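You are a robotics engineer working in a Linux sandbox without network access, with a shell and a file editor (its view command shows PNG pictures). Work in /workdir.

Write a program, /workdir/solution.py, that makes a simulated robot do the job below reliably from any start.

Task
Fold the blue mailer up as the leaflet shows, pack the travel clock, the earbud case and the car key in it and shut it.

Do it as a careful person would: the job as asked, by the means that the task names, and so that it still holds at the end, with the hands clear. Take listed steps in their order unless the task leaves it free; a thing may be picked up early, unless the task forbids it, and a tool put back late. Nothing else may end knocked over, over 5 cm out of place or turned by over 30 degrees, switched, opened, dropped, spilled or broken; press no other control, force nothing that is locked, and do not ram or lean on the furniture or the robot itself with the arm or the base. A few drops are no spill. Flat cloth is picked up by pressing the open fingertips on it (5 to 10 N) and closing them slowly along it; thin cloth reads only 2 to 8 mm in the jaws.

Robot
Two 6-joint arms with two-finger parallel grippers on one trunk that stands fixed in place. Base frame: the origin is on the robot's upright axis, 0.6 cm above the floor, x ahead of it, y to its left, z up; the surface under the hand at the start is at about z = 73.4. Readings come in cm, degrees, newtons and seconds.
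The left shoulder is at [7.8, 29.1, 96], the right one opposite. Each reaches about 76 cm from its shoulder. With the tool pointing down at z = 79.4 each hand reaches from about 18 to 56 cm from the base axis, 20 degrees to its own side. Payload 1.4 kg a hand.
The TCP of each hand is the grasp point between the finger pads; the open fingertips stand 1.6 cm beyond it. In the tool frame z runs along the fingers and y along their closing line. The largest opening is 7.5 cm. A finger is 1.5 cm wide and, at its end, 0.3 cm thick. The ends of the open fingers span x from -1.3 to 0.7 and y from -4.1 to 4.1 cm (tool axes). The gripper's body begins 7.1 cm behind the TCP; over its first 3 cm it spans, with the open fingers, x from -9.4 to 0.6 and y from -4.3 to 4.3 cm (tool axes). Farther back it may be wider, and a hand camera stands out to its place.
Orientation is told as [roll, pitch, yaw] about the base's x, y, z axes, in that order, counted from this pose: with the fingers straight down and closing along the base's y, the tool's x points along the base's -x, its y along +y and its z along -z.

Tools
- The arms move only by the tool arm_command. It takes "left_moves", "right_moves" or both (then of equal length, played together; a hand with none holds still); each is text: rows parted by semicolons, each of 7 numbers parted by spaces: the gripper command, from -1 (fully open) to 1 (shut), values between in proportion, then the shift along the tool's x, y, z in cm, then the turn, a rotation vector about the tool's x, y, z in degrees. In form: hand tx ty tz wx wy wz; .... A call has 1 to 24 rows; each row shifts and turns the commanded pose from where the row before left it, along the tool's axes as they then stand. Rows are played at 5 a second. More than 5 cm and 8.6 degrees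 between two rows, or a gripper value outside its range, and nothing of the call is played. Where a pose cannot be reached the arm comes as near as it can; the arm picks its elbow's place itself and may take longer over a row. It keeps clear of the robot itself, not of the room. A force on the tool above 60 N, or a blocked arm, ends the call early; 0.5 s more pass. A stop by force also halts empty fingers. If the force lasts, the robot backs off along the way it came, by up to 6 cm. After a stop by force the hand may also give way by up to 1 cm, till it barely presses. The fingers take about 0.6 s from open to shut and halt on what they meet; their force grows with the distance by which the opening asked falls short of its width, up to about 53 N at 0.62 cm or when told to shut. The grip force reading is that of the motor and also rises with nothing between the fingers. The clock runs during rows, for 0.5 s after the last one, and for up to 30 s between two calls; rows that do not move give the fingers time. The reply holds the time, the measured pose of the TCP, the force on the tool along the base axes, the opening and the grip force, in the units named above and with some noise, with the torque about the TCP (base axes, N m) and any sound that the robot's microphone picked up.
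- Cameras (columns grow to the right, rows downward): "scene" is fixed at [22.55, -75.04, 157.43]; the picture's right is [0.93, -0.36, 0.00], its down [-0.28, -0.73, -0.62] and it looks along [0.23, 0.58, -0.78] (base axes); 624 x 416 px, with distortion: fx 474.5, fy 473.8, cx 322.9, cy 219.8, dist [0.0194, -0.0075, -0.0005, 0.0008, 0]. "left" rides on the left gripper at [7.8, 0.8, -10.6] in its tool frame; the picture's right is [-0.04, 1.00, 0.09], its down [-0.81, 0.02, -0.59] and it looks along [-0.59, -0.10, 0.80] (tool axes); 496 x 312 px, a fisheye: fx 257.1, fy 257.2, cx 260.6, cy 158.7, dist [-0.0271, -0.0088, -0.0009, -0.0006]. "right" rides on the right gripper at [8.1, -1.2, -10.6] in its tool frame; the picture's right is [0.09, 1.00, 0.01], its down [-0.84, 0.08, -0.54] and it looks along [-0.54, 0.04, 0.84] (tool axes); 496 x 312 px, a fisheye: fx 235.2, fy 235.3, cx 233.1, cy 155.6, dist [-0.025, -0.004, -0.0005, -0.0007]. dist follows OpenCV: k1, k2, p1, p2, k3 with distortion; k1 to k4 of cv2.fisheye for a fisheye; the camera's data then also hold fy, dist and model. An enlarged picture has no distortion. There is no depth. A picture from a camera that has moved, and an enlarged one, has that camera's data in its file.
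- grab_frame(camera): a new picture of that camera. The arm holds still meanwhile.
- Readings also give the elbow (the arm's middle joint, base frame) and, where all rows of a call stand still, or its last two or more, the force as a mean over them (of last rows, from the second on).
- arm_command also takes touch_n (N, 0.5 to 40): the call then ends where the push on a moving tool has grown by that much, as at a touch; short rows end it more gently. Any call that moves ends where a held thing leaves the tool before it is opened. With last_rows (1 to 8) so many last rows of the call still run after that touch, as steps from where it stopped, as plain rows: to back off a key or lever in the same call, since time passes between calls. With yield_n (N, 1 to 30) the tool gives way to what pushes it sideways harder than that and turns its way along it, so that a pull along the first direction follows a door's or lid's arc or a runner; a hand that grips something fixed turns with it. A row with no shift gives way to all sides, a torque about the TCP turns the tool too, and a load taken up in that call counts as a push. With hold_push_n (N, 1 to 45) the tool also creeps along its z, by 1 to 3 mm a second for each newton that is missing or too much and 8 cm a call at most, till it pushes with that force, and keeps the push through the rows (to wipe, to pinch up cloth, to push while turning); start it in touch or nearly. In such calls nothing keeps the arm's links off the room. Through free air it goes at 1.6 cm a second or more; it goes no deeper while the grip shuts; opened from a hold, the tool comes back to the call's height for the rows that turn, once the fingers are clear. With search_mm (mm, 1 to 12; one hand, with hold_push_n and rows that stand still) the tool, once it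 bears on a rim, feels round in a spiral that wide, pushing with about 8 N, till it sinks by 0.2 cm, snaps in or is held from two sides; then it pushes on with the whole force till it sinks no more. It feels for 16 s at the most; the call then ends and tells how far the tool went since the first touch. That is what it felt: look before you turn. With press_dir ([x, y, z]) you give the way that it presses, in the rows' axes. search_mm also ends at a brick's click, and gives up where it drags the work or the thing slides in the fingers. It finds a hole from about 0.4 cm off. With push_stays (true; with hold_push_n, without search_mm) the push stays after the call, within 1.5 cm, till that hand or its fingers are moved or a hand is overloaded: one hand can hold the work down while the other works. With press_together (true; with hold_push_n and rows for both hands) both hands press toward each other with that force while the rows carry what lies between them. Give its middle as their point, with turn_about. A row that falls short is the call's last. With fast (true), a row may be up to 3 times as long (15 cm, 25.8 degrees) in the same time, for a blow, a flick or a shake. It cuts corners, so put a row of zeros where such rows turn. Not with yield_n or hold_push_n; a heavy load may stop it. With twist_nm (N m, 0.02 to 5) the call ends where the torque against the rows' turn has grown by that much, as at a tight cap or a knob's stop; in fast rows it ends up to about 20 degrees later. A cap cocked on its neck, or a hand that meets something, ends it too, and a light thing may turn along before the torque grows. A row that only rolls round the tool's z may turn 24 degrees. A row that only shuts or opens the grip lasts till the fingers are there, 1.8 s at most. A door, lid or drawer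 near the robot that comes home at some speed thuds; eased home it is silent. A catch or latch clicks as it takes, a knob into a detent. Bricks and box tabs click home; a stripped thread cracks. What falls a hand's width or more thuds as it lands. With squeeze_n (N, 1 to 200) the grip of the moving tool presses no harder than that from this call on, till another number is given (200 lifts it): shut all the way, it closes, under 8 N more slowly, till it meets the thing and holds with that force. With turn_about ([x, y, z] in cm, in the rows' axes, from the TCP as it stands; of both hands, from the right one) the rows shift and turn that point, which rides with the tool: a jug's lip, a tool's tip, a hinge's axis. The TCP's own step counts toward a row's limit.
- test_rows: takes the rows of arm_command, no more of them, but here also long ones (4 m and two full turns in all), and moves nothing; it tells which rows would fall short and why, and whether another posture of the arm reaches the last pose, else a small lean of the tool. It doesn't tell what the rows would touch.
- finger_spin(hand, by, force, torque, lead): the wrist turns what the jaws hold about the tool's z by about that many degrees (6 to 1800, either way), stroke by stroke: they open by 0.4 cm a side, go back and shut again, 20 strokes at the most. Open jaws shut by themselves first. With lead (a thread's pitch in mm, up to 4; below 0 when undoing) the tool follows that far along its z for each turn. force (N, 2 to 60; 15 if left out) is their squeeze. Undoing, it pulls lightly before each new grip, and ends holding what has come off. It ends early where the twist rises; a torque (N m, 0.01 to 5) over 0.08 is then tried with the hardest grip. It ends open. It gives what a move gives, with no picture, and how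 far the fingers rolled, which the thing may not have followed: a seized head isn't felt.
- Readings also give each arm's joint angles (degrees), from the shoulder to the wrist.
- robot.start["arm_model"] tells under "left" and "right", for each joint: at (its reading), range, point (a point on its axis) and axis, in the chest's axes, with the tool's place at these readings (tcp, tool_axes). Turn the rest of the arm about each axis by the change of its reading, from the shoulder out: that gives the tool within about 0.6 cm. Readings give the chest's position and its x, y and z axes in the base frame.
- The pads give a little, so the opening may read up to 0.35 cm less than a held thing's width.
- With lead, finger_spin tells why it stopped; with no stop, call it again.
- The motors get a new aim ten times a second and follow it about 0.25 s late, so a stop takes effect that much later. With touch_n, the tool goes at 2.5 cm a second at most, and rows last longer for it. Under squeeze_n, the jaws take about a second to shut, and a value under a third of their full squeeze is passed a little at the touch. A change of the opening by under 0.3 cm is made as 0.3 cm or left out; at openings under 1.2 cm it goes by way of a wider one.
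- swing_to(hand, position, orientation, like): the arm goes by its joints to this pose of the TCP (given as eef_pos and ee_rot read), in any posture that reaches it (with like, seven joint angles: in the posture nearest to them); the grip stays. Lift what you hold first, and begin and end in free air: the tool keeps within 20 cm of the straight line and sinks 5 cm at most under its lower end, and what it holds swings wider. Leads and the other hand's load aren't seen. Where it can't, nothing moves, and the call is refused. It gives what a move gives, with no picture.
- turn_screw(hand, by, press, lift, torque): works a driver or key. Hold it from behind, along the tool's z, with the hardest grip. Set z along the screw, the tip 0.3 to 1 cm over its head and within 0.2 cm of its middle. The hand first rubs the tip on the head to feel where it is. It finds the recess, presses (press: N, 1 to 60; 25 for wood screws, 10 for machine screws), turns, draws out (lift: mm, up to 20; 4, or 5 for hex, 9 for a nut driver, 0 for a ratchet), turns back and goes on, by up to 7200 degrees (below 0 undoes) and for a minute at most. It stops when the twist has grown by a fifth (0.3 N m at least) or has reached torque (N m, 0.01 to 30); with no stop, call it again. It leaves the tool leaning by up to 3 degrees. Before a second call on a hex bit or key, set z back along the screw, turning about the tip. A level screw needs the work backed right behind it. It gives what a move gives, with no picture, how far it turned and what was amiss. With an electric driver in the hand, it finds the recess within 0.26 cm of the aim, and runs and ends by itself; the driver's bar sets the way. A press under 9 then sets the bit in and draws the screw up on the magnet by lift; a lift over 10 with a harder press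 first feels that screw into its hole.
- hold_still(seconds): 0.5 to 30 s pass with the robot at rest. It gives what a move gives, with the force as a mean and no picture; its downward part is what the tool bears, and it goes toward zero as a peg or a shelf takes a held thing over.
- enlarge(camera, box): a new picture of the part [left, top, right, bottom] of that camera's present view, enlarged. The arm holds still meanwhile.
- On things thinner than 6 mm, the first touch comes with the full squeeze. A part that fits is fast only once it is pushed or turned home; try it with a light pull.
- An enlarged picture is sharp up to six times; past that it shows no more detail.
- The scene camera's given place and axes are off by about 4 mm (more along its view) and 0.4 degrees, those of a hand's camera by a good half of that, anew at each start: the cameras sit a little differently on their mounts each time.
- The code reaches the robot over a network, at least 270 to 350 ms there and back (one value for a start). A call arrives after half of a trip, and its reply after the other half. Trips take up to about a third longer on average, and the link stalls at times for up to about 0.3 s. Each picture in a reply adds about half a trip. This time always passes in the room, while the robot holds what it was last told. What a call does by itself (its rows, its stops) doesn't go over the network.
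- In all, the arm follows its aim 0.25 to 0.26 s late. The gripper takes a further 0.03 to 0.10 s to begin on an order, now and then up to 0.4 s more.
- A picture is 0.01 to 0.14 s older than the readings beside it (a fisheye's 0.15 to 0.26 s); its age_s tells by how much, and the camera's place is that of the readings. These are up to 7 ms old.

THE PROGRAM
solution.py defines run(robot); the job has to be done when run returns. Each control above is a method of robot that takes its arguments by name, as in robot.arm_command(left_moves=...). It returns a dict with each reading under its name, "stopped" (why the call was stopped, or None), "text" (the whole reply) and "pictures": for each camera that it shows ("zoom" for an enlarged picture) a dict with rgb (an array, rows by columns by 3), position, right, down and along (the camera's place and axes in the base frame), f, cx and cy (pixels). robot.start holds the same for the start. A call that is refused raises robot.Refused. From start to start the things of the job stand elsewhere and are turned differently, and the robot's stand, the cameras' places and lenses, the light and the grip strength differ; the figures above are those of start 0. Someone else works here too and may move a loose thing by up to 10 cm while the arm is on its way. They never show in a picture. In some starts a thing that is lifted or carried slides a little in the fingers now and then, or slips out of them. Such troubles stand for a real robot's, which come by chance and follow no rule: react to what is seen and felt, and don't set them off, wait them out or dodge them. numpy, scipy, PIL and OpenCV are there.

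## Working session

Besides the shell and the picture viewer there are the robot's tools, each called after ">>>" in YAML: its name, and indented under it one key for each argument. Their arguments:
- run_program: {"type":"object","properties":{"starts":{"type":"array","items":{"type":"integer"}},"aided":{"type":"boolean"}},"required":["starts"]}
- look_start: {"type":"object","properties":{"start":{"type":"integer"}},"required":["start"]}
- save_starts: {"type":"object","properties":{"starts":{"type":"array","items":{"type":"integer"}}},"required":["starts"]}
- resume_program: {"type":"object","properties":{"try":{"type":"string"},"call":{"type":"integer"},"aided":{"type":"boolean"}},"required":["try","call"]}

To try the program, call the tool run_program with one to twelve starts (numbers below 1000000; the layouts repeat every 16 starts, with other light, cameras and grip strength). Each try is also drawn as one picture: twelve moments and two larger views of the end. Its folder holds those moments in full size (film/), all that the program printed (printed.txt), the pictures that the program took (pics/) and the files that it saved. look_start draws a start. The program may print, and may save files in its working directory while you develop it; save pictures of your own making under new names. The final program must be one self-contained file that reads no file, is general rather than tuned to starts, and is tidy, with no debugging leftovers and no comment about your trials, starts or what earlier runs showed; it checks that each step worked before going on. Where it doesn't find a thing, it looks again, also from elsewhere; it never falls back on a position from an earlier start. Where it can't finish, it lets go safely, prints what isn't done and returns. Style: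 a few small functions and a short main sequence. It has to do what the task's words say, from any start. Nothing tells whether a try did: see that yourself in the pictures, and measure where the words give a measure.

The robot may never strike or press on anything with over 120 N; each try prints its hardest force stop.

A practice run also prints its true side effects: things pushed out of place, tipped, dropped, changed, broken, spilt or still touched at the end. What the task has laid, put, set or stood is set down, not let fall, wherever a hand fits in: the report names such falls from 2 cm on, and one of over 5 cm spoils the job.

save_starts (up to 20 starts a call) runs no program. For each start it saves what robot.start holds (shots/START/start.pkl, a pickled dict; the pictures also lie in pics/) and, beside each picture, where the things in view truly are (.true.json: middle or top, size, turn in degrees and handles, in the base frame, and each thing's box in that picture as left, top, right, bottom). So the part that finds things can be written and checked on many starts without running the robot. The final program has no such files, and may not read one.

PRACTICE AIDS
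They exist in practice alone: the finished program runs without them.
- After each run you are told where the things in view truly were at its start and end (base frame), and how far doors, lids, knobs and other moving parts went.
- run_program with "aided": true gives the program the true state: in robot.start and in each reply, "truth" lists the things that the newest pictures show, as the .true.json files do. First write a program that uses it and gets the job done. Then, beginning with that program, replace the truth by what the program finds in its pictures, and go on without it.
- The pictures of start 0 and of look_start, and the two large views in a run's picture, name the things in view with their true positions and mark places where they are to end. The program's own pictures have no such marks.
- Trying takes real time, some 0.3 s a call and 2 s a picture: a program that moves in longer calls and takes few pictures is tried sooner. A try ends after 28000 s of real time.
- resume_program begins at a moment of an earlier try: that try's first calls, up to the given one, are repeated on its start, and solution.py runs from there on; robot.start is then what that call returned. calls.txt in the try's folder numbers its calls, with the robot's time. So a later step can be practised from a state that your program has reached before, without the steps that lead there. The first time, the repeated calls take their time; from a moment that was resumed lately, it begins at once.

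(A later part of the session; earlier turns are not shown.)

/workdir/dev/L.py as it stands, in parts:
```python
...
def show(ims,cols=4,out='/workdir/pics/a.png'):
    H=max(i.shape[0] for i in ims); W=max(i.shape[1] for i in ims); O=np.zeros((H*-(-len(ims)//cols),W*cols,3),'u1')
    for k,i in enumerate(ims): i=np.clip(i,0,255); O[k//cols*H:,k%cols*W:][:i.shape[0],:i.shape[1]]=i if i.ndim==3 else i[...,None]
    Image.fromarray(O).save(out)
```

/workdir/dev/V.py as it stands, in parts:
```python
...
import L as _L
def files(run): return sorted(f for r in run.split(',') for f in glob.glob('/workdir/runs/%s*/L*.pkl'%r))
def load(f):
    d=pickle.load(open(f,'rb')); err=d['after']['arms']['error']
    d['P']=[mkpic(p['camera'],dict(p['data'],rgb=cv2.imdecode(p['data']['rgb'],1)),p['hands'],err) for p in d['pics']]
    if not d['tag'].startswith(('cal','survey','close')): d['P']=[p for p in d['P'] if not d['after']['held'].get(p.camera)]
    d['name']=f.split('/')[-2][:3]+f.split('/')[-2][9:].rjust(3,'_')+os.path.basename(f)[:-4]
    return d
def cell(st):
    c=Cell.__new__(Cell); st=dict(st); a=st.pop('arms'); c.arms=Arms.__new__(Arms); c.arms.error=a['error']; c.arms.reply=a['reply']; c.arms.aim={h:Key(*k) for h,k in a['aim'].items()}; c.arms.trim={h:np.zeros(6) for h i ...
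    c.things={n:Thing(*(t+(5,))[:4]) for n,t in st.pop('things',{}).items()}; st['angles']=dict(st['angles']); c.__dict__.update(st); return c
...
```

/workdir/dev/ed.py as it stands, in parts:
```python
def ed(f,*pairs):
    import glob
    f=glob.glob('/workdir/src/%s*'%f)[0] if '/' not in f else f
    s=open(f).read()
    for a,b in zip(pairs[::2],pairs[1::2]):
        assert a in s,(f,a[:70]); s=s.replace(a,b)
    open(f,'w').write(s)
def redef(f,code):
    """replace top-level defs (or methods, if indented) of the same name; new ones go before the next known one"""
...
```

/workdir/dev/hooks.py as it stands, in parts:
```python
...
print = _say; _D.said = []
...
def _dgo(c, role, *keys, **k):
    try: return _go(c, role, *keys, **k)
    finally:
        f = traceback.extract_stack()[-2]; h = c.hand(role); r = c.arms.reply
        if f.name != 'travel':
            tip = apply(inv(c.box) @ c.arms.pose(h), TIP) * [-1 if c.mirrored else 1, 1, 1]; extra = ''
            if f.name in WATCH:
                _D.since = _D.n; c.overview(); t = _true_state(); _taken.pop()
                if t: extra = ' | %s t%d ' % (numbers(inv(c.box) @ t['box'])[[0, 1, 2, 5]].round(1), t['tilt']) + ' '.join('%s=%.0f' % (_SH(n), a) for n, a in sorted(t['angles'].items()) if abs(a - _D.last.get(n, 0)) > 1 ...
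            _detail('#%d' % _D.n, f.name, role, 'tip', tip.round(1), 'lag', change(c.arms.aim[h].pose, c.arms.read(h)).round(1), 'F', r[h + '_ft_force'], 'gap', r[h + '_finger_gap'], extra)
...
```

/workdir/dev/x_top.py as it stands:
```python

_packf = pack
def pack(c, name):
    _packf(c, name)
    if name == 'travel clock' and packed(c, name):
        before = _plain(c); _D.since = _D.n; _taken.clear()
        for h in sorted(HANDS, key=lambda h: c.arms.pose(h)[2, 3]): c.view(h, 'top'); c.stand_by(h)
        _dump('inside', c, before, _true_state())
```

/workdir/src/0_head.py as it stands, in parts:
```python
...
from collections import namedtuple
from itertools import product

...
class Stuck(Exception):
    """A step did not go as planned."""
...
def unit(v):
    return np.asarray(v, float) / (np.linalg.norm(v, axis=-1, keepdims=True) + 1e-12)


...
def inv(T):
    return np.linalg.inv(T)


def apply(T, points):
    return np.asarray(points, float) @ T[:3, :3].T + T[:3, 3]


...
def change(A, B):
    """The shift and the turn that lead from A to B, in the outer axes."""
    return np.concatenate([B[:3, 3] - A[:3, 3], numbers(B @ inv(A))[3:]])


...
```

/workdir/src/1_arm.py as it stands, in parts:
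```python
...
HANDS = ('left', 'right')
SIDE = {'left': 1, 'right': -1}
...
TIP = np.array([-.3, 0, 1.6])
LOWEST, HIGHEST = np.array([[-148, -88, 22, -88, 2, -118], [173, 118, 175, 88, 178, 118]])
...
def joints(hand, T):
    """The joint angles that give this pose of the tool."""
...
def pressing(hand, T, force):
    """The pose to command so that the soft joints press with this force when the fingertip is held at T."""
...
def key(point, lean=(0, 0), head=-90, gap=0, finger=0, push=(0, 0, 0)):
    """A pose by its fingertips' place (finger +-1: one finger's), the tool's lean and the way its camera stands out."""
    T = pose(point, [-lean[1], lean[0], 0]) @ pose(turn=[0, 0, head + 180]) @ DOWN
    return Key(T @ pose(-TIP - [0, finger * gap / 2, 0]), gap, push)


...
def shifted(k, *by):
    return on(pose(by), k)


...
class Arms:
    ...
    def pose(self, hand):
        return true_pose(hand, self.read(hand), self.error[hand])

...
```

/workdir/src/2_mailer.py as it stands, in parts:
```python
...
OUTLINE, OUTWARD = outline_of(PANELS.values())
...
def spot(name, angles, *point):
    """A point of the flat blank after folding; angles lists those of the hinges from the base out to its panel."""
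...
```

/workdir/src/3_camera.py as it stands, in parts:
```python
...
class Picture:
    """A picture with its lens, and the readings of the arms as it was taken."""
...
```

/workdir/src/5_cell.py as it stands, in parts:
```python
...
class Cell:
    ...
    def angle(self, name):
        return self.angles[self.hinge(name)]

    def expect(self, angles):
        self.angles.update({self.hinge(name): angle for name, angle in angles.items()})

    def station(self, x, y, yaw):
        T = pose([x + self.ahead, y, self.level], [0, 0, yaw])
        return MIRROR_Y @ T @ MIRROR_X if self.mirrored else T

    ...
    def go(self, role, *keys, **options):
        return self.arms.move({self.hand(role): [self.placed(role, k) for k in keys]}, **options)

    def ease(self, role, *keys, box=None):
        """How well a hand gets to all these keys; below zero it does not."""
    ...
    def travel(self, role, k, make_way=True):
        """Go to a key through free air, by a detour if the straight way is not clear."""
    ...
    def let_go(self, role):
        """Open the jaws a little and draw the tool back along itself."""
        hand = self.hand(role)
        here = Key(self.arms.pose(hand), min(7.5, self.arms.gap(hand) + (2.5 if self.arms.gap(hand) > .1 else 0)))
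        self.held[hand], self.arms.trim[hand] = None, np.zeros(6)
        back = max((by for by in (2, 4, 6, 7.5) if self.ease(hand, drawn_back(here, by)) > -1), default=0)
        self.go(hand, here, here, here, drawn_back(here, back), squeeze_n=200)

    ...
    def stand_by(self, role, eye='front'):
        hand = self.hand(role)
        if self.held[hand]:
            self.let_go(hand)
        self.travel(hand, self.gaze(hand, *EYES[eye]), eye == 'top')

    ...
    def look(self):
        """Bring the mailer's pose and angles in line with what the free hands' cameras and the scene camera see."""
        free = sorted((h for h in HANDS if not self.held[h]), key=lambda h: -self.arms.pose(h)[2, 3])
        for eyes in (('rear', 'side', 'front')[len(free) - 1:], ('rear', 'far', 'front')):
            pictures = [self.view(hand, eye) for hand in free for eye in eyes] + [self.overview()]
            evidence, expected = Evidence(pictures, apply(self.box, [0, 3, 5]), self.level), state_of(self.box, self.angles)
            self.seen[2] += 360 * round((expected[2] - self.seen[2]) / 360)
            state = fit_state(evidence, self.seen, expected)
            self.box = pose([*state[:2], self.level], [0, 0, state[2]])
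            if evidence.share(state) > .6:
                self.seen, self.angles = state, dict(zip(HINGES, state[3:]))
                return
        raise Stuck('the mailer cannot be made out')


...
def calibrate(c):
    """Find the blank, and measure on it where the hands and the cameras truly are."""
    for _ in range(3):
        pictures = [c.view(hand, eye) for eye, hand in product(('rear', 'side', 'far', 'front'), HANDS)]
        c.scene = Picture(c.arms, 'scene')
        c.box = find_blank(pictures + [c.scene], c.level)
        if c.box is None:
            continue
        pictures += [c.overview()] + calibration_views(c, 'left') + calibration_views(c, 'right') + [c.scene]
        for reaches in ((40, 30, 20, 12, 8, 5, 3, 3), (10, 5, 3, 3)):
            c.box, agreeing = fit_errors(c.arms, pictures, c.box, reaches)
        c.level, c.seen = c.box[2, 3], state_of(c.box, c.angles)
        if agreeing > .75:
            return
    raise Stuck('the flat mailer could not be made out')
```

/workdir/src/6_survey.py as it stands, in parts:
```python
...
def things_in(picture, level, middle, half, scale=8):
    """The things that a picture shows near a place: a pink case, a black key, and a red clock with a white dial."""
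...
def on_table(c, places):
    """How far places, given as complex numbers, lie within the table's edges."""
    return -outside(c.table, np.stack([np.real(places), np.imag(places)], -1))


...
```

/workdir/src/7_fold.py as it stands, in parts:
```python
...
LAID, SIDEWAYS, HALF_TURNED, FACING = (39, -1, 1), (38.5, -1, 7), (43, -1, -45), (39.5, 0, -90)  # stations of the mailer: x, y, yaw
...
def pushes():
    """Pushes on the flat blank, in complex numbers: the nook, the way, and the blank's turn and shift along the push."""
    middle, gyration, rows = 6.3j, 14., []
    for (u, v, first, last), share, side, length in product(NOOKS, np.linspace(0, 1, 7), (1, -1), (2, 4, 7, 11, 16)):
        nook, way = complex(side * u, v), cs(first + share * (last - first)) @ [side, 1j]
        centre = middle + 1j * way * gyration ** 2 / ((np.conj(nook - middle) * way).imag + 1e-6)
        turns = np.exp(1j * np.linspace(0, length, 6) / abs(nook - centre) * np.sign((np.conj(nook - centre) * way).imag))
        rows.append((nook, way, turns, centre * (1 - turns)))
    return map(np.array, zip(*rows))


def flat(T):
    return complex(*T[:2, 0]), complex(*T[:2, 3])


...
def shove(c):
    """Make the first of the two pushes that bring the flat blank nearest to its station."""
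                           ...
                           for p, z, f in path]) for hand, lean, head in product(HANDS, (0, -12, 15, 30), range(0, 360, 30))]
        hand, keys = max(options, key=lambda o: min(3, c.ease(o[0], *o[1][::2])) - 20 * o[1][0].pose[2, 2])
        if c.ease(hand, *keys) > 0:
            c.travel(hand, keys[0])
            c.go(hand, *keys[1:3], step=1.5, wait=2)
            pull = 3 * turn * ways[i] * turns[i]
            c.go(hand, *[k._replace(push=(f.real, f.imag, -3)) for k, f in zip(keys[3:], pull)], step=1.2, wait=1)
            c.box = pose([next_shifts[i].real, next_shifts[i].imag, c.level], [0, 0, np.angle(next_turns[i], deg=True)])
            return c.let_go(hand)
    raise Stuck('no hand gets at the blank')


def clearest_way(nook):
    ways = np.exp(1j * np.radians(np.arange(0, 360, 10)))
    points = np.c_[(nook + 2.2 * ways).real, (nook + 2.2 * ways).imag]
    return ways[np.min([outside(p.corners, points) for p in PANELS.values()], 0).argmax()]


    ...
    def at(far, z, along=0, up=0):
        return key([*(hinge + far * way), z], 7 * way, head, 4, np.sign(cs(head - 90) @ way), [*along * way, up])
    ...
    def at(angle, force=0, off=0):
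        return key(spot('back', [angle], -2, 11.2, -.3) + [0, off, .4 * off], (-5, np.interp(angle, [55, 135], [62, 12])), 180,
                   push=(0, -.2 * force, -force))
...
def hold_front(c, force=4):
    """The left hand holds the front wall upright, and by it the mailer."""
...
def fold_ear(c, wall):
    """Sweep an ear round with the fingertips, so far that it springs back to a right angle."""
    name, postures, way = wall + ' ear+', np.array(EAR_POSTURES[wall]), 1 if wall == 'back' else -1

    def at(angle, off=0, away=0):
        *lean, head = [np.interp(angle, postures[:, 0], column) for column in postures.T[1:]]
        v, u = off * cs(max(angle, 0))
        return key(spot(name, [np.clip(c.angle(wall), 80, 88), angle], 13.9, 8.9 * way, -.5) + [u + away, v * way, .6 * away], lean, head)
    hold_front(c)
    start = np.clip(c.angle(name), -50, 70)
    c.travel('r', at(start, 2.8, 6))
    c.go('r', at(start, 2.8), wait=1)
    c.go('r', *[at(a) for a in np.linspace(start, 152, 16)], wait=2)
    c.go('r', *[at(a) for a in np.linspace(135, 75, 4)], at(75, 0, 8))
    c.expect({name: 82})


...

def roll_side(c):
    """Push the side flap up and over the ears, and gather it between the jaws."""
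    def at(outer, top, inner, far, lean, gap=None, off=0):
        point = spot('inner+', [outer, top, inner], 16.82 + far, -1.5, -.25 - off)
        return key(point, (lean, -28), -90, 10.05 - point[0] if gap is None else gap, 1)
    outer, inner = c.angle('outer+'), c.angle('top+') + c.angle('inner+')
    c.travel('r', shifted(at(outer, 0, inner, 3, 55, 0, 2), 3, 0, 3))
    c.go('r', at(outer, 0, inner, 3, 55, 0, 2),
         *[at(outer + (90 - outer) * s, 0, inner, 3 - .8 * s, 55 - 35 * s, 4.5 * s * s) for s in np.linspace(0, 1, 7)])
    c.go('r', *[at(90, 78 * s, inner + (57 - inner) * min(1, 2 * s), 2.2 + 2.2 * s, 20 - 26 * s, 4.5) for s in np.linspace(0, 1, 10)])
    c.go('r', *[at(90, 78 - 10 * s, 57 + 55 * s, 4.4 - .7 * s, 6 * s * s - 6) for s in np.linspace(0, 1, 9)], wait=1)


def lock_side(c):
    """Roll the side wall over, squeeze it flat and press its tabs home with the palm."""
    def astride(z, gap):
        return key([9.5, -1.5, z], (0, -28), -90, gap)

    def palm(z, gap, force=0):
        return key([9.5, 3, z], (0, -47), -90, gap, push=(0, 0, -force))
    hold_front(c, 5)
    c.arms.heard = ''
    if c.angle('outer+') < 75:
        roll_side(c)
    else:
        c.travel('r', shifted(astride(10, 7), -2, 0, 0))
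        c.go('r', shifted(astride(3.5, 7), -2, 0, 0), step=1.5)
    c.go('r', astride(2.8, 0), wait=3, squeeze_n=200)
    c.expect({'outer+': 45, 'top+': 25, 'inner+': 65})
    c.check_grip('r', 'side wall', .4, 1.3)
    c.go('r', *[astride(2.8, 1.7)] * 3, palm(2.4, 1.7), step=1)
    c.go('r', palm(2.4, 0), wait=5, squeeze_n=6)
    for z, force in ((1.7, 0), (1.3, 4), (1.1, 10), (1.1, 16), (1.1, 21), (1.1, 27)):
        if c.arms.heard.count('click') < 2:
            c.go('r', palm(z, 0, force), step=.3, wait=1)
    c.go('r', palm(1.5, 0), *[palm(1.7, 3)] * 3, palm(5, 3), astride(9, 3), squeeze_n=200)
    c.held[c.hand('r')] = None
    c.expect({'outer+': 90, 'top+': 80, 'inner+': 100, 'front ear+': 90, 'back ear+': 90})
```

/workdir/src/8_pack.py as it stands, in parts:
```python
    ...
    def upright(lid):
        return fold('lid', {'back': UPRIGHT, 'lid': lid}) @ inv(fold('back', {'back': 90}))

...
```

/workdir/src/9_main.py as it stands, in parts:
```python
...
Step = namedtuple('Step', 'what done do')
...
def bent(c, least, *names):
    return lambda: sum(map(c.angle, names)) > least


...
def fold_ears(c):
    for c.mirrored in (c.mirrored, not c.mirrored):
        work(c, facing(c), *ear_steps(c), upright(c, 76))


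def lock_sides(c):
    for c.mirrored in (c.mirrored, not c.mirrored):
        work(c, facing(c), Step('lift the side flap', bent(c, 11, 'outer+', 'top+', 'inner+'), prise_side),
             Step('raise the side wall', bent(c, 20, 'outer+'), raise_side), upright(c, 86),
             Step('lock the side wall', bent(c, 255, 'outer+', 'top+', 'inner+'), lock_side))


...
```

```bash
cd /workdir; for s in 7 1 10; do echo == $s; awk '/^STEP/{p=($0~/crease back/)} p' runs/075_start$s/detail.txt | cut -c1-150; done; awk '/^STEP/{p=($0~/fold back ear/)} p' runs/075_start10/detail.txt | grep -E "fold_ear|LOOK" | cut -c1-150; ls dev
```

```text
== 7
STEP crease back wall
#293 crease_back l tip [-2.1  3.1  4.3] lag [-0.2  0.5  0.1  0.8  0.6 -0.3] F [-2.4, 3.7, 2.4] gap 0.0 
#294 crease_back l tip [-2.4  1.6  1.3] lag [ 0.  -0.5  1.7 -2.6  1.4 -0.2] F [0.2, 5.9, 28.1] gap 0.0 
#295 crease_back l tip [-1.9 16.4  7.8] lag [ 0.   0.  -0.1 -0.1  0.5  0.4] F [0.9, -1.2, -2.7] gap 0.0 
#296 unpin r tip [-2.  -3.6  7.8] lag [-0.  -0.1 -0.2 -0.3 -0.4  0.2] F [0.1, 0.3, -1.9] gap 0.0 
LOOK   #305 (38.9 -5.6 17) B=75 be+=-37 be-=-38 lid=-12 ERR flap=22(-3) ERR w+=14(0)
STEP crease back wall
#308 pin r tip [-2.4 -3.7 -0.2] lag [-0.9  3.   3.3 11.6  5.1 -1.5] F [1.5, -1.1, 25.2] gap 0.0 
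#309 crease_back l tip [-2.1  3.   4.2] lag [-0.2  0.4  0.1  0.2  0.5 -0.6] F [-1.7, 3.4, 1.0] gap 0.0 
#310 crease_back l tip [-2.3  1.9  1. ] lag [-0.1 -0.8  1.9 -3.2  1.3 -0.3] F [-0.3, 5.5, 28.6] gap 0.0 
#311 crease_back l tip [-1.9 16.4  7.8] lag [ 0.1 -0.  -0.   0.1 -0.1  0.6] F [0.9, 0.0, -1.8] gap 0.0 
#312 unpin r tip [-1.8 -3.6  7.8] lag [ 0.2 -0.1 -0.2 -0.2 -0.4  0. ] F [0.4, 0.1, -2.4] gap 0.0 
LOOK   #321 (39.3 -10.1 25) B=85 be+=-41 be-=-42 ERR flap=6(-3)
== 1
STEP crease back wall~
#271 crease_back l tip [-2.   3.3  4.1] lag [-0.1 -0.7 -0.1 -1.4  0.3  0.6] F [-1.2, -3.4, 1.6] gap 0.0 
#272 crease_back l tip [-2.3  1.8  1. ] lag [-0.2  0.   1.5  1.4  1.8  0.4] F [0.6, -8.3, 30.2] gap 0.0 
#273 crease_back l tip [-2.  16.8  7.7] lag [-0.  -0.4 -0.2 -0.6  0.2 -0.3] F [-0.4, 0.8, -0.6] gap 0.0 
#274 unpin r tip [-2.2 -3.5  7.7] lag [-0.2  0.1 -0.3 -0.1  0.1 -0.1] F [-0.6, 0.5, -2.0] gap 0.0 
LOOK   #283 (38.9 4.4 168) B=81 be+=-37 be-=-37 lid=-12 ERR w+=8(0) ERR flap=4(-6)
== 10
STEP crease back wall~
#240 crease_back l tip [-2.1  3.1  4.3] lag [-0.2 -0.5  0.2 -1.1  0.3  0.4] F [-2.3, -4.2, 0.3] gap 0.0 
#241 crease_back l tip [-2.3  1.6  1.2] lag [-0.2  0.3  1.6  1.5  1.9  0.5] F [-0.6, -7.9, 28.6] gap 0.0 
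#242 crease_back l tip [-1.7 16.3  7.7] lag [ 0.3  0.1 -0.2 -0.2  0.1 -0.6] F [0.1, -0.5, -0.4] gap 0.0 
#243 unpin r tip [-2.  -3.5  7.8] lag [ 0.   0.  -0.2  0.4 -0.3 -0.1] F [0.6, -0.5, -1.8] gap 0.0 
LOOK   #252 (39.4 5.9 164) B=81 be+=-39 be-=-39 lid=-13
LOOK   #293 (39.6 -0.2 -92) F=90
#296 fold_ear r tip [12.7 12.1  2.6] lag [-0.  -0.   0.   0.2 -0.4 -0.1] F [1.5, 0.0, 0.2] gap 0.0 
#297 fold_ear r tip [5.8 3.8 3.5] lag [-0.  -0.   0.2 -0.2  0.  -0. ] F [-1.6, 0.2, 1.4] gap 0.0 
#298 fold_ear r tip [19.1  2.4  8.3] lag [ 0.1 -0.  -0.1  0.1 -0.   0.5] F [-0.8, 0.3, 0.1] gap 0.0 
LOOK   #305 (39.6 -0.2 -91) be-=79
LOOK   #329 (39.6 -0.2 -91) be+=-34 F=48
LOOK   #340 (39.6 -0.2 -91) F=90
#343 fold_ear r tip [12.5 11.8  2.2] lag [-0.2  0.4 -0.2 -0.3  0.   0. ] F [2.4, -1.1, -0.9] gap 0.0 
#344 fold_ear r tip [5.7 3.9 3.6] lag [-0.   0.1  0.2  0.2 -0.   0. ] F [-0.7, -1.0, 1.4] gap 0.0 
#345 fold_ear r tip [19.1  2.3  8.4] lag [-0.   0.  -0.1 -0.1  0.2 -0.5] F [0.3, -0.5, -2.5] gap 0.0 
LOOK   #352 (39.6 -0.2 -91) B=70 be+=76
L.py
V.py
base0.py
build.py
dry.py
dry2.py
e1.py
e2.py
ed.py
exp.py
fitflat.py
h2.py
hooks.py
kin.py
mk.sh
mock.py
model.py
mont.py
ops.py
opt.py
phys.py
pr.py
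sb.py
sim.py
sm.py
sv.py
t.py
th8.py
util.py
vb.py
vs.py
x_top.py
```

```bash
cd /workdir/dev; cat L.py | head -20; cat dry2.py | head -70; cat ed.py
```

```text
import glob,pickle,sys,time,json,os
sys.path.insert(0,'/workdir/dev')
def survey(c): pass
for _f in sorted(glob.glob('/workdir/src/*.py')): exec(compile(open(_f).read(),_f,'exec'))
np.set_printoptions(suppress=True,linewidth=200,precision=2)
from PIL import Image
def mkpic(camera,data,hands,error=None):
    class A:
        class robot:
            grab_frame=staticmethod(lambda camera:{'pictures':{camera:data}})
        read=staticmethod(lambda h:hands[h][0]); gap=staticmethod(lambda h:hands[h][1])
    A.error=error or {'left':np.zeros(24),'right':np.zeros(24),'scene':np.zeros(6)}
    return Picture(A,camera)
def armsof(r):
    class R: start=r
    return Arms(R)
def picof(r,camera):
    a=armsof(r); return mkpic(camera,r['pictures'][camera],{h:(a.read(h),a.gap(h)) for h in HANDS})
def show(ims,cols=4,out='/workdir/pics/a.png'):
    H=max(i.shape[0] for i in ims); W=max(i.shape[1] for i in ims); O=np.zeros((H*-(-len(ims)//cols),W*cols,3),'u1')
"""kinematic dry run of the whole sequence: perfect arms, looks believe the expectations"""
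from L import *
import util as U, traceback
def dry(i,stages=slice(2,None),err=None,verbose=False,jit=0):
    s=U.start(i); T=U.truth(i); worst={}
    class R:
        start=s
        def arm_command(_,**k):
            r=dict(c.arms.reply,text='',stopped=None,heard='click, click'); rows={h:[np.array(x.split(),float) for x in k[h+'_moves'].split(';')] for h in HANDS if h+'_moves' in k}
            f=[f.name for f in traceback.extract_stack() if f.filename.endswith(('7_fold.py','8_pack.py'))] or ['look']; tag=f[0]+('/t' if any(f.name=='travel' for f in traceback.extract_stack()) else '')
            for j in range(len(list(rows.values())[0])):
                for h in rows:
                    v=rows[h][j]; assert np.linalg.norm(v[1:4])<5 and np.linalg.norm(v[4:])<8.6; P[h]=P[h]@pose(v[1:4],v[4:]); G[h]=3.75*(1-v[0])
                B=[balls(h,P[h],G[h]) for h in HANDS]; w=np.array([min(margin(h,P[h]) for h in rows),min(map(room_to_chest,B)),room_between(*B)]); worst[tag]=np.minimum(worst.get(tag,99),w); N[1]+=1
            for h in HANDS: r[h+'_eef_pos']=P[h][:3,3]; r[h+'_ee_rot']=Rotation.from_matrix((P[h]@DOWN)[:3,:3]).as_euler('xyz',degrees=True); r[h+'_finger_gap']=G[h]
            N[0]+=1; return r
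    c=Cell(R()); P={h:c.arms.read(h) for h in HANDS}; G=dict.fromkeys(HANDS,7.5); N=[0,0]; rng=np.random.default_rng(i)
    if err:
        for h in HANDS: c.arms.error[h][:6]=rng.normal(0,err,6)*[.5,.7,.7,1.3,1,1]
    c.box=U.boxpose(T); c.level=c.box[2,3]; c.things={n:Thing(n,np.array(T[n]['centre'][:2]),T[n]['yaw']+90,SIZES[n][0]) for n in SIZES}
    e=33 if i%16 in(7,11) else 22; c.table=np.array([[e,-60],[80,-60],[80,50],[e,50.]]); c.ahead=max(0,e-30); log=[]
    def look(*a,**k):
        for h in sorted(HANDS,key=lambda h:-c.arms.pose(h)[2,3]):
            if not c.held[h]: c.stand_by(h)
        if jit and not any(c.held.values()): c.box=c.box@pose([*rng.normal(0,jit*.3,2),0],[0,0,rng.normal(0,jit)])
        log.append((*c.box[:2,3].round(),round(yaw_of(c.box))))
    c.look=look
    def cg(role,what,*a): c.held[c.hand(role)]=what
    c.check_grip=cg; import L; L.look_closely=lambda *a:True; t=time.time(); cnt={}
    for n in('shove','put_aside','face_robot'):
        def f(c,*a,n=n,g=ORIG.setdefault(n,getattr(L,n))): cnt[n]=cnt.get(n,0)+1; return g(c,*a)
        setattr(L,n,f)
    try:
        for w,f in STAGES[stages]: f(c)
    except Stuck as e: print('STUCK',w,e)
    print(i,'calls,rows',N,'%.0fs'%(time.time()-t),cnt,{k:v.round(1).tolist() for k,v in worst.items() if v[0]<3.5 or v[1]<1.5 or v[2]<1.5})
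    if verbose: print(np.array(log).tolist())
ORIG={}
if __name__=='__main__':
    for i in sys.argv[1:]: dry(int(i))
def ed(f,*pairs):
    import glob
    f=glob.glob('/workdir/src/%s*'%f)[0] if '/' not in f else f
    s=open(f).read()
    for a,b in zip(pairs[::2],pairs[1::2]):
        assert a in s,(f,a[:70]); s=s.replace(a,b)
    open(f,'w').write(s)
def redef(f,code):
    """replace top-level defs (or methods, if indented) of the same name; new ones go before the next known one"""
    import glob,re
    f=glob.glob('/workdir/src/%s*'%f)[0] if '/' not in f else f
    s=open(f).read(); code=code.strip('\n'); ind=re.match(' *',code).group(); gap='\n\n' if ind else '\n\n\n'; pend=''
    for part in re.split(r'\n+(?=%s(?:def|class) )'%ind,code):
        name=re.match(r' *((?:def|class) \w+)',part).group(1)
        m=re.search(r'^%s%s[(:].*\n(?:(?:%s .*)?\n)*'%(ind,name,ind),s,re.M)
        if not m: pend+=part+gap; continue
        tail=m.group()[len(m.group().rstrip('\n')):]; s=s[:m.start()]+pend+part+tail+s[m.end():]; pend=''
    open(f,'w').write(s+pend)
def undef(f,*names):
    import glob,re
    f=glob.glob('/workdir/src/%s*'%f)[0]; s=open(f).read()
    for n in names:
        s,k=re.subn(r'^(?:def|class) %s[(:].*\n(?:(?: .*)?\n)*'%n,'',s,flags=re.M); assert k==1,n
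    open(f,'w').write(s)
```

```bash
cd /workdir/dev; cat > shb.py <<'E'
"""replay shove planning and compare with what happened"""
from V import *
import L
for r in sys.argv[1:]:
  for run in sorted(glob.glob('/workdir/runs/%s*'%r)):
    seen=set()
    for f in sorted(glob.glob(run+'/L*.pkl')):
        d=pickle.load(open(f,'rb'))
        if d['tag'].startswith('slide') and (sig:=tuple(prev['after']['box'][:2,3].round())) not in seen:
            seen.add(sig); c=cell(prev['after']); c.mirrored=d['after']['mirrored']; rec=[]; b0=c.box
            c.travel=lambda *a:None; c.let_go=lambda *a:None; c.stand_by=lambda *a:None; c.go=lambda h,*k,**o:rec.append((h,k))
            shove(c); h,ks=rec[-1]; out=[]
            for k in (ks[0],ks[-1]):
                w=unit([*k.push[:2],0]); D=lambda f:apply(pressing(h,k.pose,f),TIP)-apply(k.pose,TIP)
                out+=[D(w)[2]/D([0,0,1])[2]]
            print(run[-2:],d['n'],h[0],'lean %.0f dig'%np.degrees(np.arccos(-k.pose[2,2])),np.round(out,2),'Czz %.2f'%D([0,0,1])[2],'plan',change(b0,c.box)[[0,1,5]].round(1),'got',change(b0,d['truth']['box'])[[0,1,5]].round(1),'nook',apply(inv(b0)@ks[0].pose,TIP)[:2].round())
        prev=d
E
OMP_NUM_THREADS=1 python3 shb.py 075
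```

```text
t1 170 r lean 0 dig [0.78 0.68] Czz 0.15 plan [ 0.8  5.4 22.4] got [ 1.6  6.4 23.8] nook [-15.   6.]
t1 183 l lean 0 dig [-0.98 -0.49] Czz 0.05 plan [ 0.4 -6.9 16. ] got [ 1.  -8.7 10.2] nook [16. -6.]
t1 196 r lean 15 dig [0.35 0.24] Czz 0.20 plan [-1.6  2.   7.9] got [-1.8  2.2  7.3] nook [-16.   6.]
10 169 r lean 0 dig [-1.12 -0.52] Czz 0.05 plan [  3.5   9.  -16.5] got [  4.8   9.6 -17.5] nook [11. 13.]
10 182 l lean 15 dig [0.41 0.16] Czz 0.22 plan [  1.5  -2.8 -13. ] got [ 0.1 -1.5 -4.2] nook [-16.  -6.]
11 210 r lean 0 dig [0.5  0.36] Czz 0.15 plan [-5.5 10.3 29.7] got [-5.6 11.4 28. ] nook [-15.   6.]
11 224 r lean 15 dig [0.99 0.77] Czz 0.21 plan [-1.1  3.3 14.3] got [-0. -0. -0.] nook [-16.   6.]
t4 216 r lean 12 dig [1.15 1.2 ] Czz 0.08 plan [ -4.3   7.7 -32.3] got [ -1.9   6.  -12.3] nook [15.  6.]
t4 230 r lean 15 dig [-0.58 -0.93] Czz 0.19 plan [  2.7  -6.1 -32. ] got [  1.9 -11.6 -14.3] nook [-11.  13.]
t4 244 r lean 0 dig [1.3  1.47] Czz 0.06 plan [  5.2  12.7 -25.7] got [  2.    7.8 -13.5] nook [16.  6.]
t4 259 r lean 15 dig [-1.07 -1.4 ] Czz 0.16 plan [ -2.4  -1.2 -30.6] got [ -6.6  -2.5 -20.5] nook [-9. 24.]
t4 272 r lean 12 dig [-1.61 -1.27] Czz 0.11 plan [ 6.2  9.3 -7.3] got [ 4.3  9.  -2.6] nook [11. 13.]
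t4 285 l lean 15 dig [0.72 0.25] Czz 0.21 plan [  3.   -4.  -20.4] got [ 1.4 -3.1 -7.5] nook [-15.  -6.]
t4 298 l lean 0 dig [0.87 0.71] Czz 0.08 plan [ 2.4 -1.  -7.4] got [ 0.9 -1.  -3.1] nook [  0. -12.]
t4 311 r lean 0 dig [-0.84 -0.64] Czz 0.06 plan [ 1.   2.6 -7.5] got [ 1.7  3.5 -5.3] nook [11. 13.]
t4 324 l lean 15 dig [-0.33 -0.38] Czz 0.21 plan [-0.7 -2.4 -5.8] got [-0.6 -1.3 -3. ] nook [-15.  -6.]
t5 169 l lean 0 dig [ 0.21 -0.09] Czz 0.14 plan [  2.1  -8.6 -32.3] got [  3.3  -8.6 -27.8] nook [16.  6.]
t5 183 r lean 12 dig [0.86 0.47] Czz 0.08 plan [ -4.3   6.6 -28. ] got [-0.   0.1 -0.2] nook [-16.  -6.]
t5 266 r lean 0 dig [-0.84 -0.79] Czz 0.06 plan [ -2.5   2.  -13. ] got [-1.8  3.1 -7.6] nook [-16.  -6.]
t5 279 l lean 15 dig [0.72 0.29] Czz 0.21 plan [ -1.3  -5.3 -22.4] got [ -1.7  -4.6 -17.1] nook [16.  6.]
t5 292 l lean 12 dig [-1.19 -1.21] Czz 0.10 plan [ 0.7  0.  -7.7] got [ 1.3 -0.1 -5.2] nook [-9. 24.]
t6 203 r lean 0 dig [0.86 0.71] Czz 0.13 plan [ 3.9  5.4 32. ] got [ 1.9  5.  20.6] nook [11. 13.]
t6 217 r lean 0 dig [0.82 0.58] Czz 0.15 plan [ 1.8  6.5 32. ] got [-0.1  4.5 17.7] nook [11. 13.]
t6 231 r lean 0 dig [1.03 0.75] Czz 0.13 plan [ 6.   4.1 29.7] got [ 4.2  5.2 20.5] nook [15. -6.]
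t6 244 l lean 0 dig [-1.1  -0.83] Czz 0.05 plan [ 0.8 -4.9 13. ] got [ 1.3 -5.7  8.7] nook [-11.  13.]
t6 258 r lean 0 dig [1.13 1.02] Czz 0.08 plan [ 4.2  2.5 12.5] got [1.8 1.7 5.3] nook [ -0. -12.]
t6 271 r lean 0 dig [ 0.01 -0.07] Czz 0.15 plan [1.  1.5 7.4] got [0.4 1.9 5.7] nook [15. -6.]
t7 190 r lean 0 dig [-0.51 -0.4 ] Czz 0.14 plan [-0.6 14.6  9.2] got [-0.7 14.4 10.2] nook [16. -6.]
t7 205 r lean 0 dig [0.37 0.39] Czz 0.15 plan [-3.1 14.3  9.2] got [-4.  14.7 12.4] nook [16. -6.]
t7 220 l lean 15 dig [-1.08 -1.18] Czz 0.17 plan [-2.5 -0.5 20.6] got [-4.5 -1.  15.6] nook [ 9. 24.]
t7 234 r lean 15 dig [0.85 0.7 ] Czz 0.20 plan [0.9 1.6 7.4] got [-0.   1.   3.9] nook [16. -6.]
t8 170 l lean 15 dig [ 0.08 -0.3 ] Czz 0.23 plan [ -1.1  -7.2 -29.6] got [ -0.5  -8.2 -20.4] nook [-11.  13.]
t8 175 l lean 30 dig [ 0.01 -0.31] Czz 0.35 plan [ -3.5  -6.4 -29.6] got [ 0.   0.1 -0.4] nook [-11.  13.]
```

```bash
cd /workdir/dev; cat sb.py; OMP_NUM_THREADS=1 python3 sb.py 075 2>&1 | tail -50 | cut -c1-150
```

```text
"""per-view detection bench"""
from V import *
ims=[]; E={n:[] for n in SIZES}
for f in files(sys.argv[1]):
    if not any(k in f for k in('survey','close','inside')): continue
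    d=load(f); c=cell(d['after']); T=d['truth']['things']; s=''; P=d['P'][:16]; cl='survey' not in f
    names=[d['tag'][6:]] if 'close' in f else SIZES
    al=[list(things_in(p,c.level,*((T[names[0]][0][:2],(16,16)) if 'close' in f else ((42,0),(30,66))))) for p in P]
    for n in names:
        ok=[[t for t in a if t.name==n and np.linalg.norm(t.place-T[n][0][:2])<1.5] for a in al]
        E[n]+=[[cl,np.linalg.norm(o[0].place-T[n][0][:2]),abs(turn_between(o[0],o[0]._replace(yaw=T[n][1]))),o[0].width-min(T[n][3][:2])] for o in ok if o]
        bad=sum(t.name==n for a in al for t in a)-sum(map(len,ok))
        if not cl or bad or not all(ok): s+=' %s %d(%d)'%(n[-4:],sum(map(len,ok)),bad)
        for p,o,a in zip(P,ok,al):
            r=p.pose[:3,3]-T[n][0]; k=laid_on(p,pose([*T[n][0][:2],c.level+1.1]),(7,7),6)
            if not o and (cl or r[2]>np.hypot(*r[:2]) and (k[15:-15,15:-15].max(2)>0).all() and (k.mean(2)>50).mean()>.6): ims.append(cv2.putText(np.uint8(255*(k/255)**.7),d['name'][3:6]+n[-3:]+'C'*cl,(0,10),0,.4,(0,255,0)))
            for t in a:
                if t.name==n and not any(t is x for x in o): ims.append(cv2.putText(np.uint8(255*(laid_on(p,pose([*t.place,c.level+1.1]),(7,7),6)/255)**.7),d['name'][3:6]+n[-3:],(0,10),0,.4,(255,0,0)))
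    if s: print(d['name'][:14],s,end=' | ')
print()
for n,e in E.items():
    e=np.array(e); print(n,*[np.quantile(e[e[:,0]==k,1:],[.5,.9,1],0).T.round(1).tolist() for k in(0,1) if (e[:,0]==k).any()])
show(ims[:80],20)
075__1L001_sur  case 6(0)  key 7(0) lock 7(0) | 075_10L001_sur  case 0(0)  key 3(1) lock 10(0) | 075_11L001_sur  case 5(0)  key 9(0) lock 10(0) | 075_
earbud case [[0.7, 1.1, 1.2], [0.9, 5.2, 56.7], [0.7, 1.8, 2.3]] [[0.3, 0.6, 0.7], [0.6, 1.2, 1.6], [0.3, 0.5, 0.5]]
car key [[0.3, 0.5, 0.6], [0.9, 3.5, 5.5], [0.2, 0.8, 1.1]] [[0.1, 0.3, 0.4], [0.7, 1.4, 2.2], [0.1, 0.4, 0.7]]
travel clock [[0.2, 0.4, 1.4], [0.6, 2.3, 20.9], [0.5, 1.0, 1.6]] [[0.2, 0.4, 0.5], [0.6, 2.1, 2.5], [0.3, 0.4, 0.5]]
```

```bash
cd /workdir/dev; OMP_NUM_THREADS=1 python3 sb.py 075 2>&1 | head -1 | tr '|' '\n'; cat > t1.py <<'E'
from V import *
ims=[]
for f in files('075_start4,075_start6,075_start11,075_start7'):
    if 'close' not in f: continue
    d=load(f); c=cell(d['after']); n=d['tag'][6:]; T=d['truth']['things'][n]; p=d['P'][0]
    fs=[t for t in things_in(p,c.level,T[0][:2],(16,16)) if t.name==n]
    print(d['name'],d['n'],T[0][:2].round(1),'before',np.round(d['before']['things'][n][1],1),[(t.place.round(1)) for t in fs])
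    ims.append(cv2.resize(p.data['rgb'],None,fx=.6,fy=.6,interpolation=cv2.INTER_AREA))
show(ims[:12],6)
E
OMP_NUM_THREADS=1 python3 t1.py
```

```text
075__1L001_sur  case 6(0)  key 7(0) lock 7(0) 
 075_10L001_sur  case 0(0)  key 3(1) lock 10(0) 
 075_11L001_sur  case 5(0)  key 9(0) lock 10(0) 
 075_11L009_clo  lock 0(0) 
 075__4L001_sur  case 10(0)  key 5(0) lock 5(0) 
 075__4L002_clo  case 0(1) 
 075__4L007_clo  case 0(0) 
 075__5L001_sur  case 5(0)  key 6(0) lock 6(0) 
 075__6L001_sur  case 7(0)  key 6(0) lock 4(0) 
 075__7L001_sur  case 11(0)  key 2(0) lock 9(0) 
 075__7L006_clo  lock 0(0) 
 075__8L001_sur  case 2(0)  key 4(0) lock 6(0) 
 
075_11L002_close_earbud_case 138 [ 43.8 -40.4] before [ 44.2 -40.4] [array([ 44. , -40.5])]
075_11L003_close_earbud_case 141 [ 43.8 -40.4] before [ 44.  -40.5] [array([ 44.3, -40.7])]
075_11L005_close_car_key 158 [39.6 19.8] before [39.8 19.6] [array([39.6, 19.7])]
075_11L006_close_car_key 161 [39.6 19.8] before [39.6 19.7] [array([39.7, 19.8])]
075_11L008_close_travel_clock 178 [58.7 10.3] before [58.5 10.5] [array([58.4, 10.5])]
075_11L009_close_travel_clock 181 [58.7 10.3] before [58.4 10.5] []
075__4L002_close_earbud_case 139 [50.3 27.1] before [41.5 25.4] [array([48.3, 26.6])]
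075__4L004_close_earbud_case 152 [50.3 27.1] before [48.3 26.6] [array([50.6, 27.3])]
075__4L006_close_earbud_case 164 [50.3 27.1] before [50.7 27.2] [array([50.4, 27.3])]
075__4L007_close_earbud_case 167 [50.3 27.1] before [50.5 27.2] []
075__4L009_close_travel_clock 184 [ 38.8 -32.8] before [ 38.9 -32.7] [array([ 38.9, -33. ])]
075__4L010_close_travel_clock 187 [ 38.8 -32.8] before [ 38.9 -33. ] [array([ 38.9, -32.9])]
075__6L002_close_car_key 137 [28.3 15.6] before [28.3 15.6] [array([28.3, 15.6])]
075__6L003_close_car_key 140 [28.3 15.6] before [28.3 15.6] [array([28.1, 15.7])]
075__6L005_close_travel_clock 158 [ 50.7 -32.3] before [ 50.8 -32.3] [array([ 50.8, -32.5])]
075__6L006_close_travel_clock 161 [ 50.7 -32.3] before [ 50.8 -32.5] [array([ 50.7, -32.4])]
075__6L008_close_travel_clock 178 [ 45.7 -39.2] before [ 50.7 -32.5] [array([ 45.6, -39.4])]
075__7L002_close_earbud_case 139 [51.3  7.1] before [51.7  7.4] [array([51.6,  7.4])]
075__7L003_close_earbud_case 142 [51.3  7.1] before [51.6  7.4] [array([51.8,  7.5])]
075__7L005_close_travel_clock 159 [53.7 -2.3] before [53.6 -2.2] [array([53.3, -2. ])]
075__7L006_close_travel_clock 162 [53.7 -2.3] before [53.3 -2. ] []
```

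View /workdir/pics/a.png

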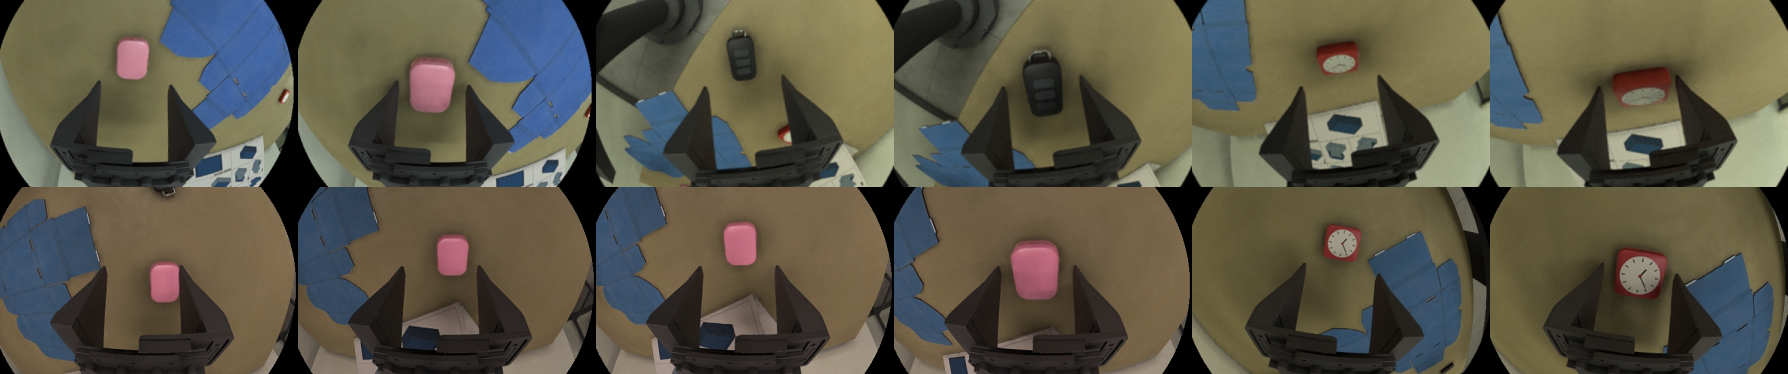

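```bash
cd /workdir/dev; python3 - <<'E'
from ed import *
ed('0_','from itertools import product','from contextlib import suppress\nfrom itertools import product')
redef('1_','''
def digging(hand, T, way):
    """How much harder the fingertip bears on the table for each newton of friction as it slides this way."""
    along, down = [apply(pressing(hand, T, force), TIP)[2] - apply(T, TIP)[2] for force in ([*way, 0], [0, 0, 1])]
    return along / down


def margin(hand, T, offsets=0):
    q = joints(hand, T) - offsets
    return min((q - LOWEST).min(), (HIGHEST - q).min())
''')
ed('7_','6.3j, 14., []','6.3j, 15.5, []')
redef('7_','''
def best_pushes(c):
    """(nook, the fingertip's track, the blank's pose after it) for the pushes that, with one more, get nearest to the station."""
    nooks, turns, shifts = pushes()
    (turn, shift), (goal_turn, goal_shift), rim = flat(c.box), flat(c.station(*LAID)), OUTLINE[::12, :2] @ [1, 1j]
    limit = max(62.5 + c.ahead, (turn * rim + shift).real.max())

    def outcome(turn, shift):
        tips, turn, shift = shift + turn * (turns * nooks[:, None] + shifts), turn * turns, shift + turn * shifts
        trouble = np.maximum(0, (turn[..., None] * rim + shift[..., None]).real.max((1, 2)) - limit) * 2
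        trouble += 99 * ((np.hypot(tips.real - 6, np.abs(tips.imag) - 30) > 60) | (tips.real < 24) | (on_table(c, tips) < 3)).any(1)
        trouble += 9 * np.maximum(0, 6 - on_table(c, shift + 6.3j * turn)[:, -1])
        off = np.abs(shift - goal_shift + 6.3j * (turn - goal_turn))[:, -1], 16 * np.angle(turn[:, -1] / goal_turn)
        return turn[:, -1], shift[:, -1], tips, trouble, np.hypot(*off)
    next_turns, next_shifts, tips, trouble, miss = outcome(turn, shift)
    after = [np.add(*outcome(t, s)[3:]).min() if bad < 99 else 0 for t, s, bad in zip(next_turns, next_shifts, trouble)]
    for i in np.argsort(trouble + .5 * miss + np.minimum(miss, np.add(after, 1)) + c.random.normal(0, .3, len(miss)))[:60]:
        yield nooks[i], tips[i], pose([next_shifts[i].real, next_shifts[i].imag, c.level], [0, 0, np.angle(next_turns[i], deg=True)])


def shove(c):
    """Push the flat blank toward its station with a fingertip that slides on the table."""
    for nook, tips, box in best_pushes(c):
        entry, *track = [np.array([p.real, p.imag]) for p in (tips[0] + 2.2 * flat(c.box)[0] * clearest_way(nook), *tips)]
        ways = unit(np.gradient(track, axis=0))
        path = [(entry, 5, (0, 0, 0)), (entry, 1, (0, 0, 0)), (entry, -.15, (0, 0, -3))] + [(p, -.15, (*3 * w, -3)) for p, w in zip(track, ways)]
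        options = []
        for hand, lean, head in product(HANDS, (0, -12, 15), range(0, 360, 30)):
            keys = [key([*p, c.level + z], lean * unit([6, 30 * SIDE[hand]] - entry), head, push=push) for p, z, push in path]
            if (ease := c.ease(hand, *keys[::2])) > 0 and (dig := digging(hand, keys[3].pose, ways[0])) < .8:
                options.append((min(3, ease) - abs(lean) / 25 - 6 * max(.3, dig) + c.random.normal(0, .3), hand, keys))
        if options:
            _, hand, keys = max(options, key=lambda option: option[0])
            c.stand_by(HANDS[hand == 'left'], 'far')
            c.travel(hand, keys[0])
            c.go(hand, *keys[1:3], step=1.5, wait=2)
            c.go(hand, *keys[3:], step=1.2, wait=1)
            c.box = box
            return c.let_go(hand)
    raise Stuck('no hand gets at the blank')
''')
ed('7_','''in complex numbers: the nook, the way, and the blank's''','''in complex numbers: the nook, and the blank's''','rows.append((nook, way, turns,','rows.append((nook, turns,',
 "np.linspace(start, 152, 16)], wait=2)\n    c.go('r', *[at(a) for a in np.linspace(135, 75, 4)], at(75, 0, 8))\n    c.expect({name: 82})",
 "np.linspace(start, 168, 17)], wait=2)\n    c.go('r', *[at(a) for a in np.linspace(150, 80, 5)], at(80, 0, 8))\n    c.expect({name: 87})")
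redef('7_','''
def roll_side(c):
    """Push the side flap up and over the ears, and gather it between the jaws."""
    def on_inner(outer, top, inner, far, lean, gap=None, off=0):
        point = spot('inner+', [outer, top, inner], 16.82 + far, -1.5, -.25 - off)
        return key(point, (lean, -28), -90, 10.05 - point[0] if gap is None else gap, 1)

    def on_outer(outer, lean, gap, off=0):
        return key(spot('outer+', [outer], 14.3, -1.5, -.25 - off), (lean, -28), -90, gap, -1)
    outer, inner = c.angle('outer+'), c.angle('top+') + c.angle('inner+')
    if inner < 65:
        c.travel('r', shifted(on_inner(outer, 0, inner, 3, 55, 0, 2), 3, 0, 3))
        c.go('r', on_inner(outer, 0, inner, 3, 55, 0, 2),
             *[on_inner(outer + (90 - outer) * s, 0, inner, 3 - .8 * s, 55 - 35 * s, 4.5 * s * s) for s in np.linspace(0, 1, 7)])
        c.go('r', *[on_inner(90, 78 * s, inner + (57 - inner) * min(1, 2 * s), 2.2 + 2.2 * s, 20 - 26 * s, 4.5) for s in np.linspace(0, 1, 10)])
    else:
        c.travel('r', shifted(on_outer(outer, 58, 7.5, 1), 6, 0, 4))
        c.go('r', on_outer(outer, 58, 7.5, 1), *[on_outer(a, 58, 7) for a in np.linspace(outer, 90, 7)], on_outer(90, 30, 5))
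    c.go('r', *[on_inner(90, 78 - 10 * s, 57 + 55 * s, 4.4 - .7 * s, 6 * s * s - 6) for s in np.linspace(0, 1, 9)], wait=1)
''')
ed('7_',"""    if c.angle('outer+') < 75:
        roll_side(c)
    else:
        c.travel('r', shifted(astride(10, 7), -2, 0, 0))
        c.go('r', shifted(astride(3.5, 7), -2, 0, 0), step=1.5)
""","    roll_side(c)\n","{'outer+': 45, 'top+': 25, 'inner+': 65}","{'outer+': 47, 'top+': 40, 'inner+': 70}")
redef('5_','''
    def views(self, hands, eyes):
        """Pictures from those of the named places that the hands get to."""
        pictures = []
        for hand, eye in product(hands, eyes):
            with suppress(Stuck):
                self.stand_by(hand, eye)
                pictures.append(Picture(self.arms, hand))
        return pictures

    def view(self): pass
''')
ed('5_',"    def view(self): pass\n\n","","[self.view(hand, eye) for hand in free for eye in eyes]","self.views(free, eyes)",
   "[c.view(hand, eye) for eye, hand in product(('rear', 'side', 'far', 'front'), HANDS)]","c.views(HANDS, ['rear']) + c.views(HANDS, ['side', 'far', 'front'])")
ed('9_',"            c.let_go(hand)","            with suppress(Stuck):\n                c.let_go(hand)","upright(c, 76)","upright(c, 79)",
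  "Step('raise the side wall', bent(c, 20, 'outer+'), raise_side), upright(c, 86),","Step('raise the side wall', lambda: 2 * c.angle('outer+') + c.angle('inner+') > 42, raise_side), upright(c, 79),")
ed('/workdir/dev/x_top.py',"c.view(h, 'top')","c.views([h], ['top'])")
E
cat > x_t.py <<'E'

_ls = lock_side; _first = [1]
def lock_side(c):
    if _first:
        _first.pop(); hold_front(c, 5); roll_side(c)
        c.expect({'outer+': 47, 'top+': 40, 'inner+': 70}); c.go('r', *[key([9.5, -1.5, z], (0, -28), -90, 4) for z in (3, 3, 3, 10)])
    else: _ls(c)
E
OMP_NUM_THREADS=1 python3 dry2.py 4 11 & OMP_NUM_THREADS=1 python3 dry2.py 6 8; wait; cat build.py | head -30
```

```text
4 calls,rows [388, 3091] 9s {'put_aside': 3, 'shove': 4, 'face_robot': 1} {'shove/t': [3.2, 6.6, 30.4], 'raise_back': [3.2, 3.9, 4.0]}
11 calls,rows [381, 2965] 7s {'put_aside': 3, 'shove': 3, 'face_robot': 1} {'raise_back': [3.1, 6.9, 4.3], 'fold_ear/t': [3.1, 5.5, 17.8]}
6 calls,rows [378, 3052] 9s {'put_aside': 2, 'shove': 4, 'face_robot': 1} {'shove/t': [3.2, 7.3, 30.6], 'raise_back': [3.2, 3.9, 3.9], 'crease_back/t': [6.8, 0.9, 20.6], 'face_robot/t': [3.2, 6.7, 8.1], 'pack/t': [3.3, 9.0, 5.8]}
8 calls,rows [371, 2922] 8s {'put_aside': 2, 'shove': 3, 'face_robot': 1} {'shove': [3.1, 3.8, 21.1], 'raise_back': [3.1, 3.9, 3.7], 'crease_back/t': [3.2, 4.8, 20.6]}
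"""build.py [final] [R=run:call] [TRUTH=box,things,table] [WATCH=fn,..] [STOP=words,..] [X=extra.py]"""
import sys,glob,pickle
o=dict(a.split('=',1) for a in sys.argv[1:] if '=' in a)
s=''.join(open(f).read() for f in sorted(glob.glob('/workdir/src/*.py')))
if 'final' not in sys.argv:
    st=None
    if 'R' in o:
        st=[pickle.load(open(glob.glob('/workdir/runs/%s*/states.pkl'%r)[0] if '_' not in r else '/workdir/runs/%s/states.pkl'%r,'rb'))[int(n)] for r,n in (x.split(':') for x in o['R'].split(','))]
    if 'def survey' not in s: s=s.replace("STAGES = (","def survey(c): pass\nSTAGES = (")
    L=lambda k,d='':[w.replace('_',' ') if k=='STOP' else w for w in o.get(k,d).split(',') if w]
    s+='\nRESUME=%r\nTRUTH=%r;WATCH=%r;STOP=%r;SAVE=%s;EYE_SET=%s\n'%(st,L('TRUTH'),L('WATCH'),L('STOP'),o.get('SAVE',1),o.get('EYES','(1,0)'))
    s+=open('/workdir/dev/hooks.py').read()+(open(o['X']).read() if 'X' in o else '')
open('/workdir/solution.py','w').write(s)
```

```bash
cd /workdir/dev; python3 build.py R=075_start10:340 WATCH=roll_side,lock_side,fold_ear,raise_side,nudge_back STOP=pack X=x_t.py; grep -n "^340" ../runs/075_start10/calls.txt | cut -c1-100
```

```text
340:340 641.8 s enlarge
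```

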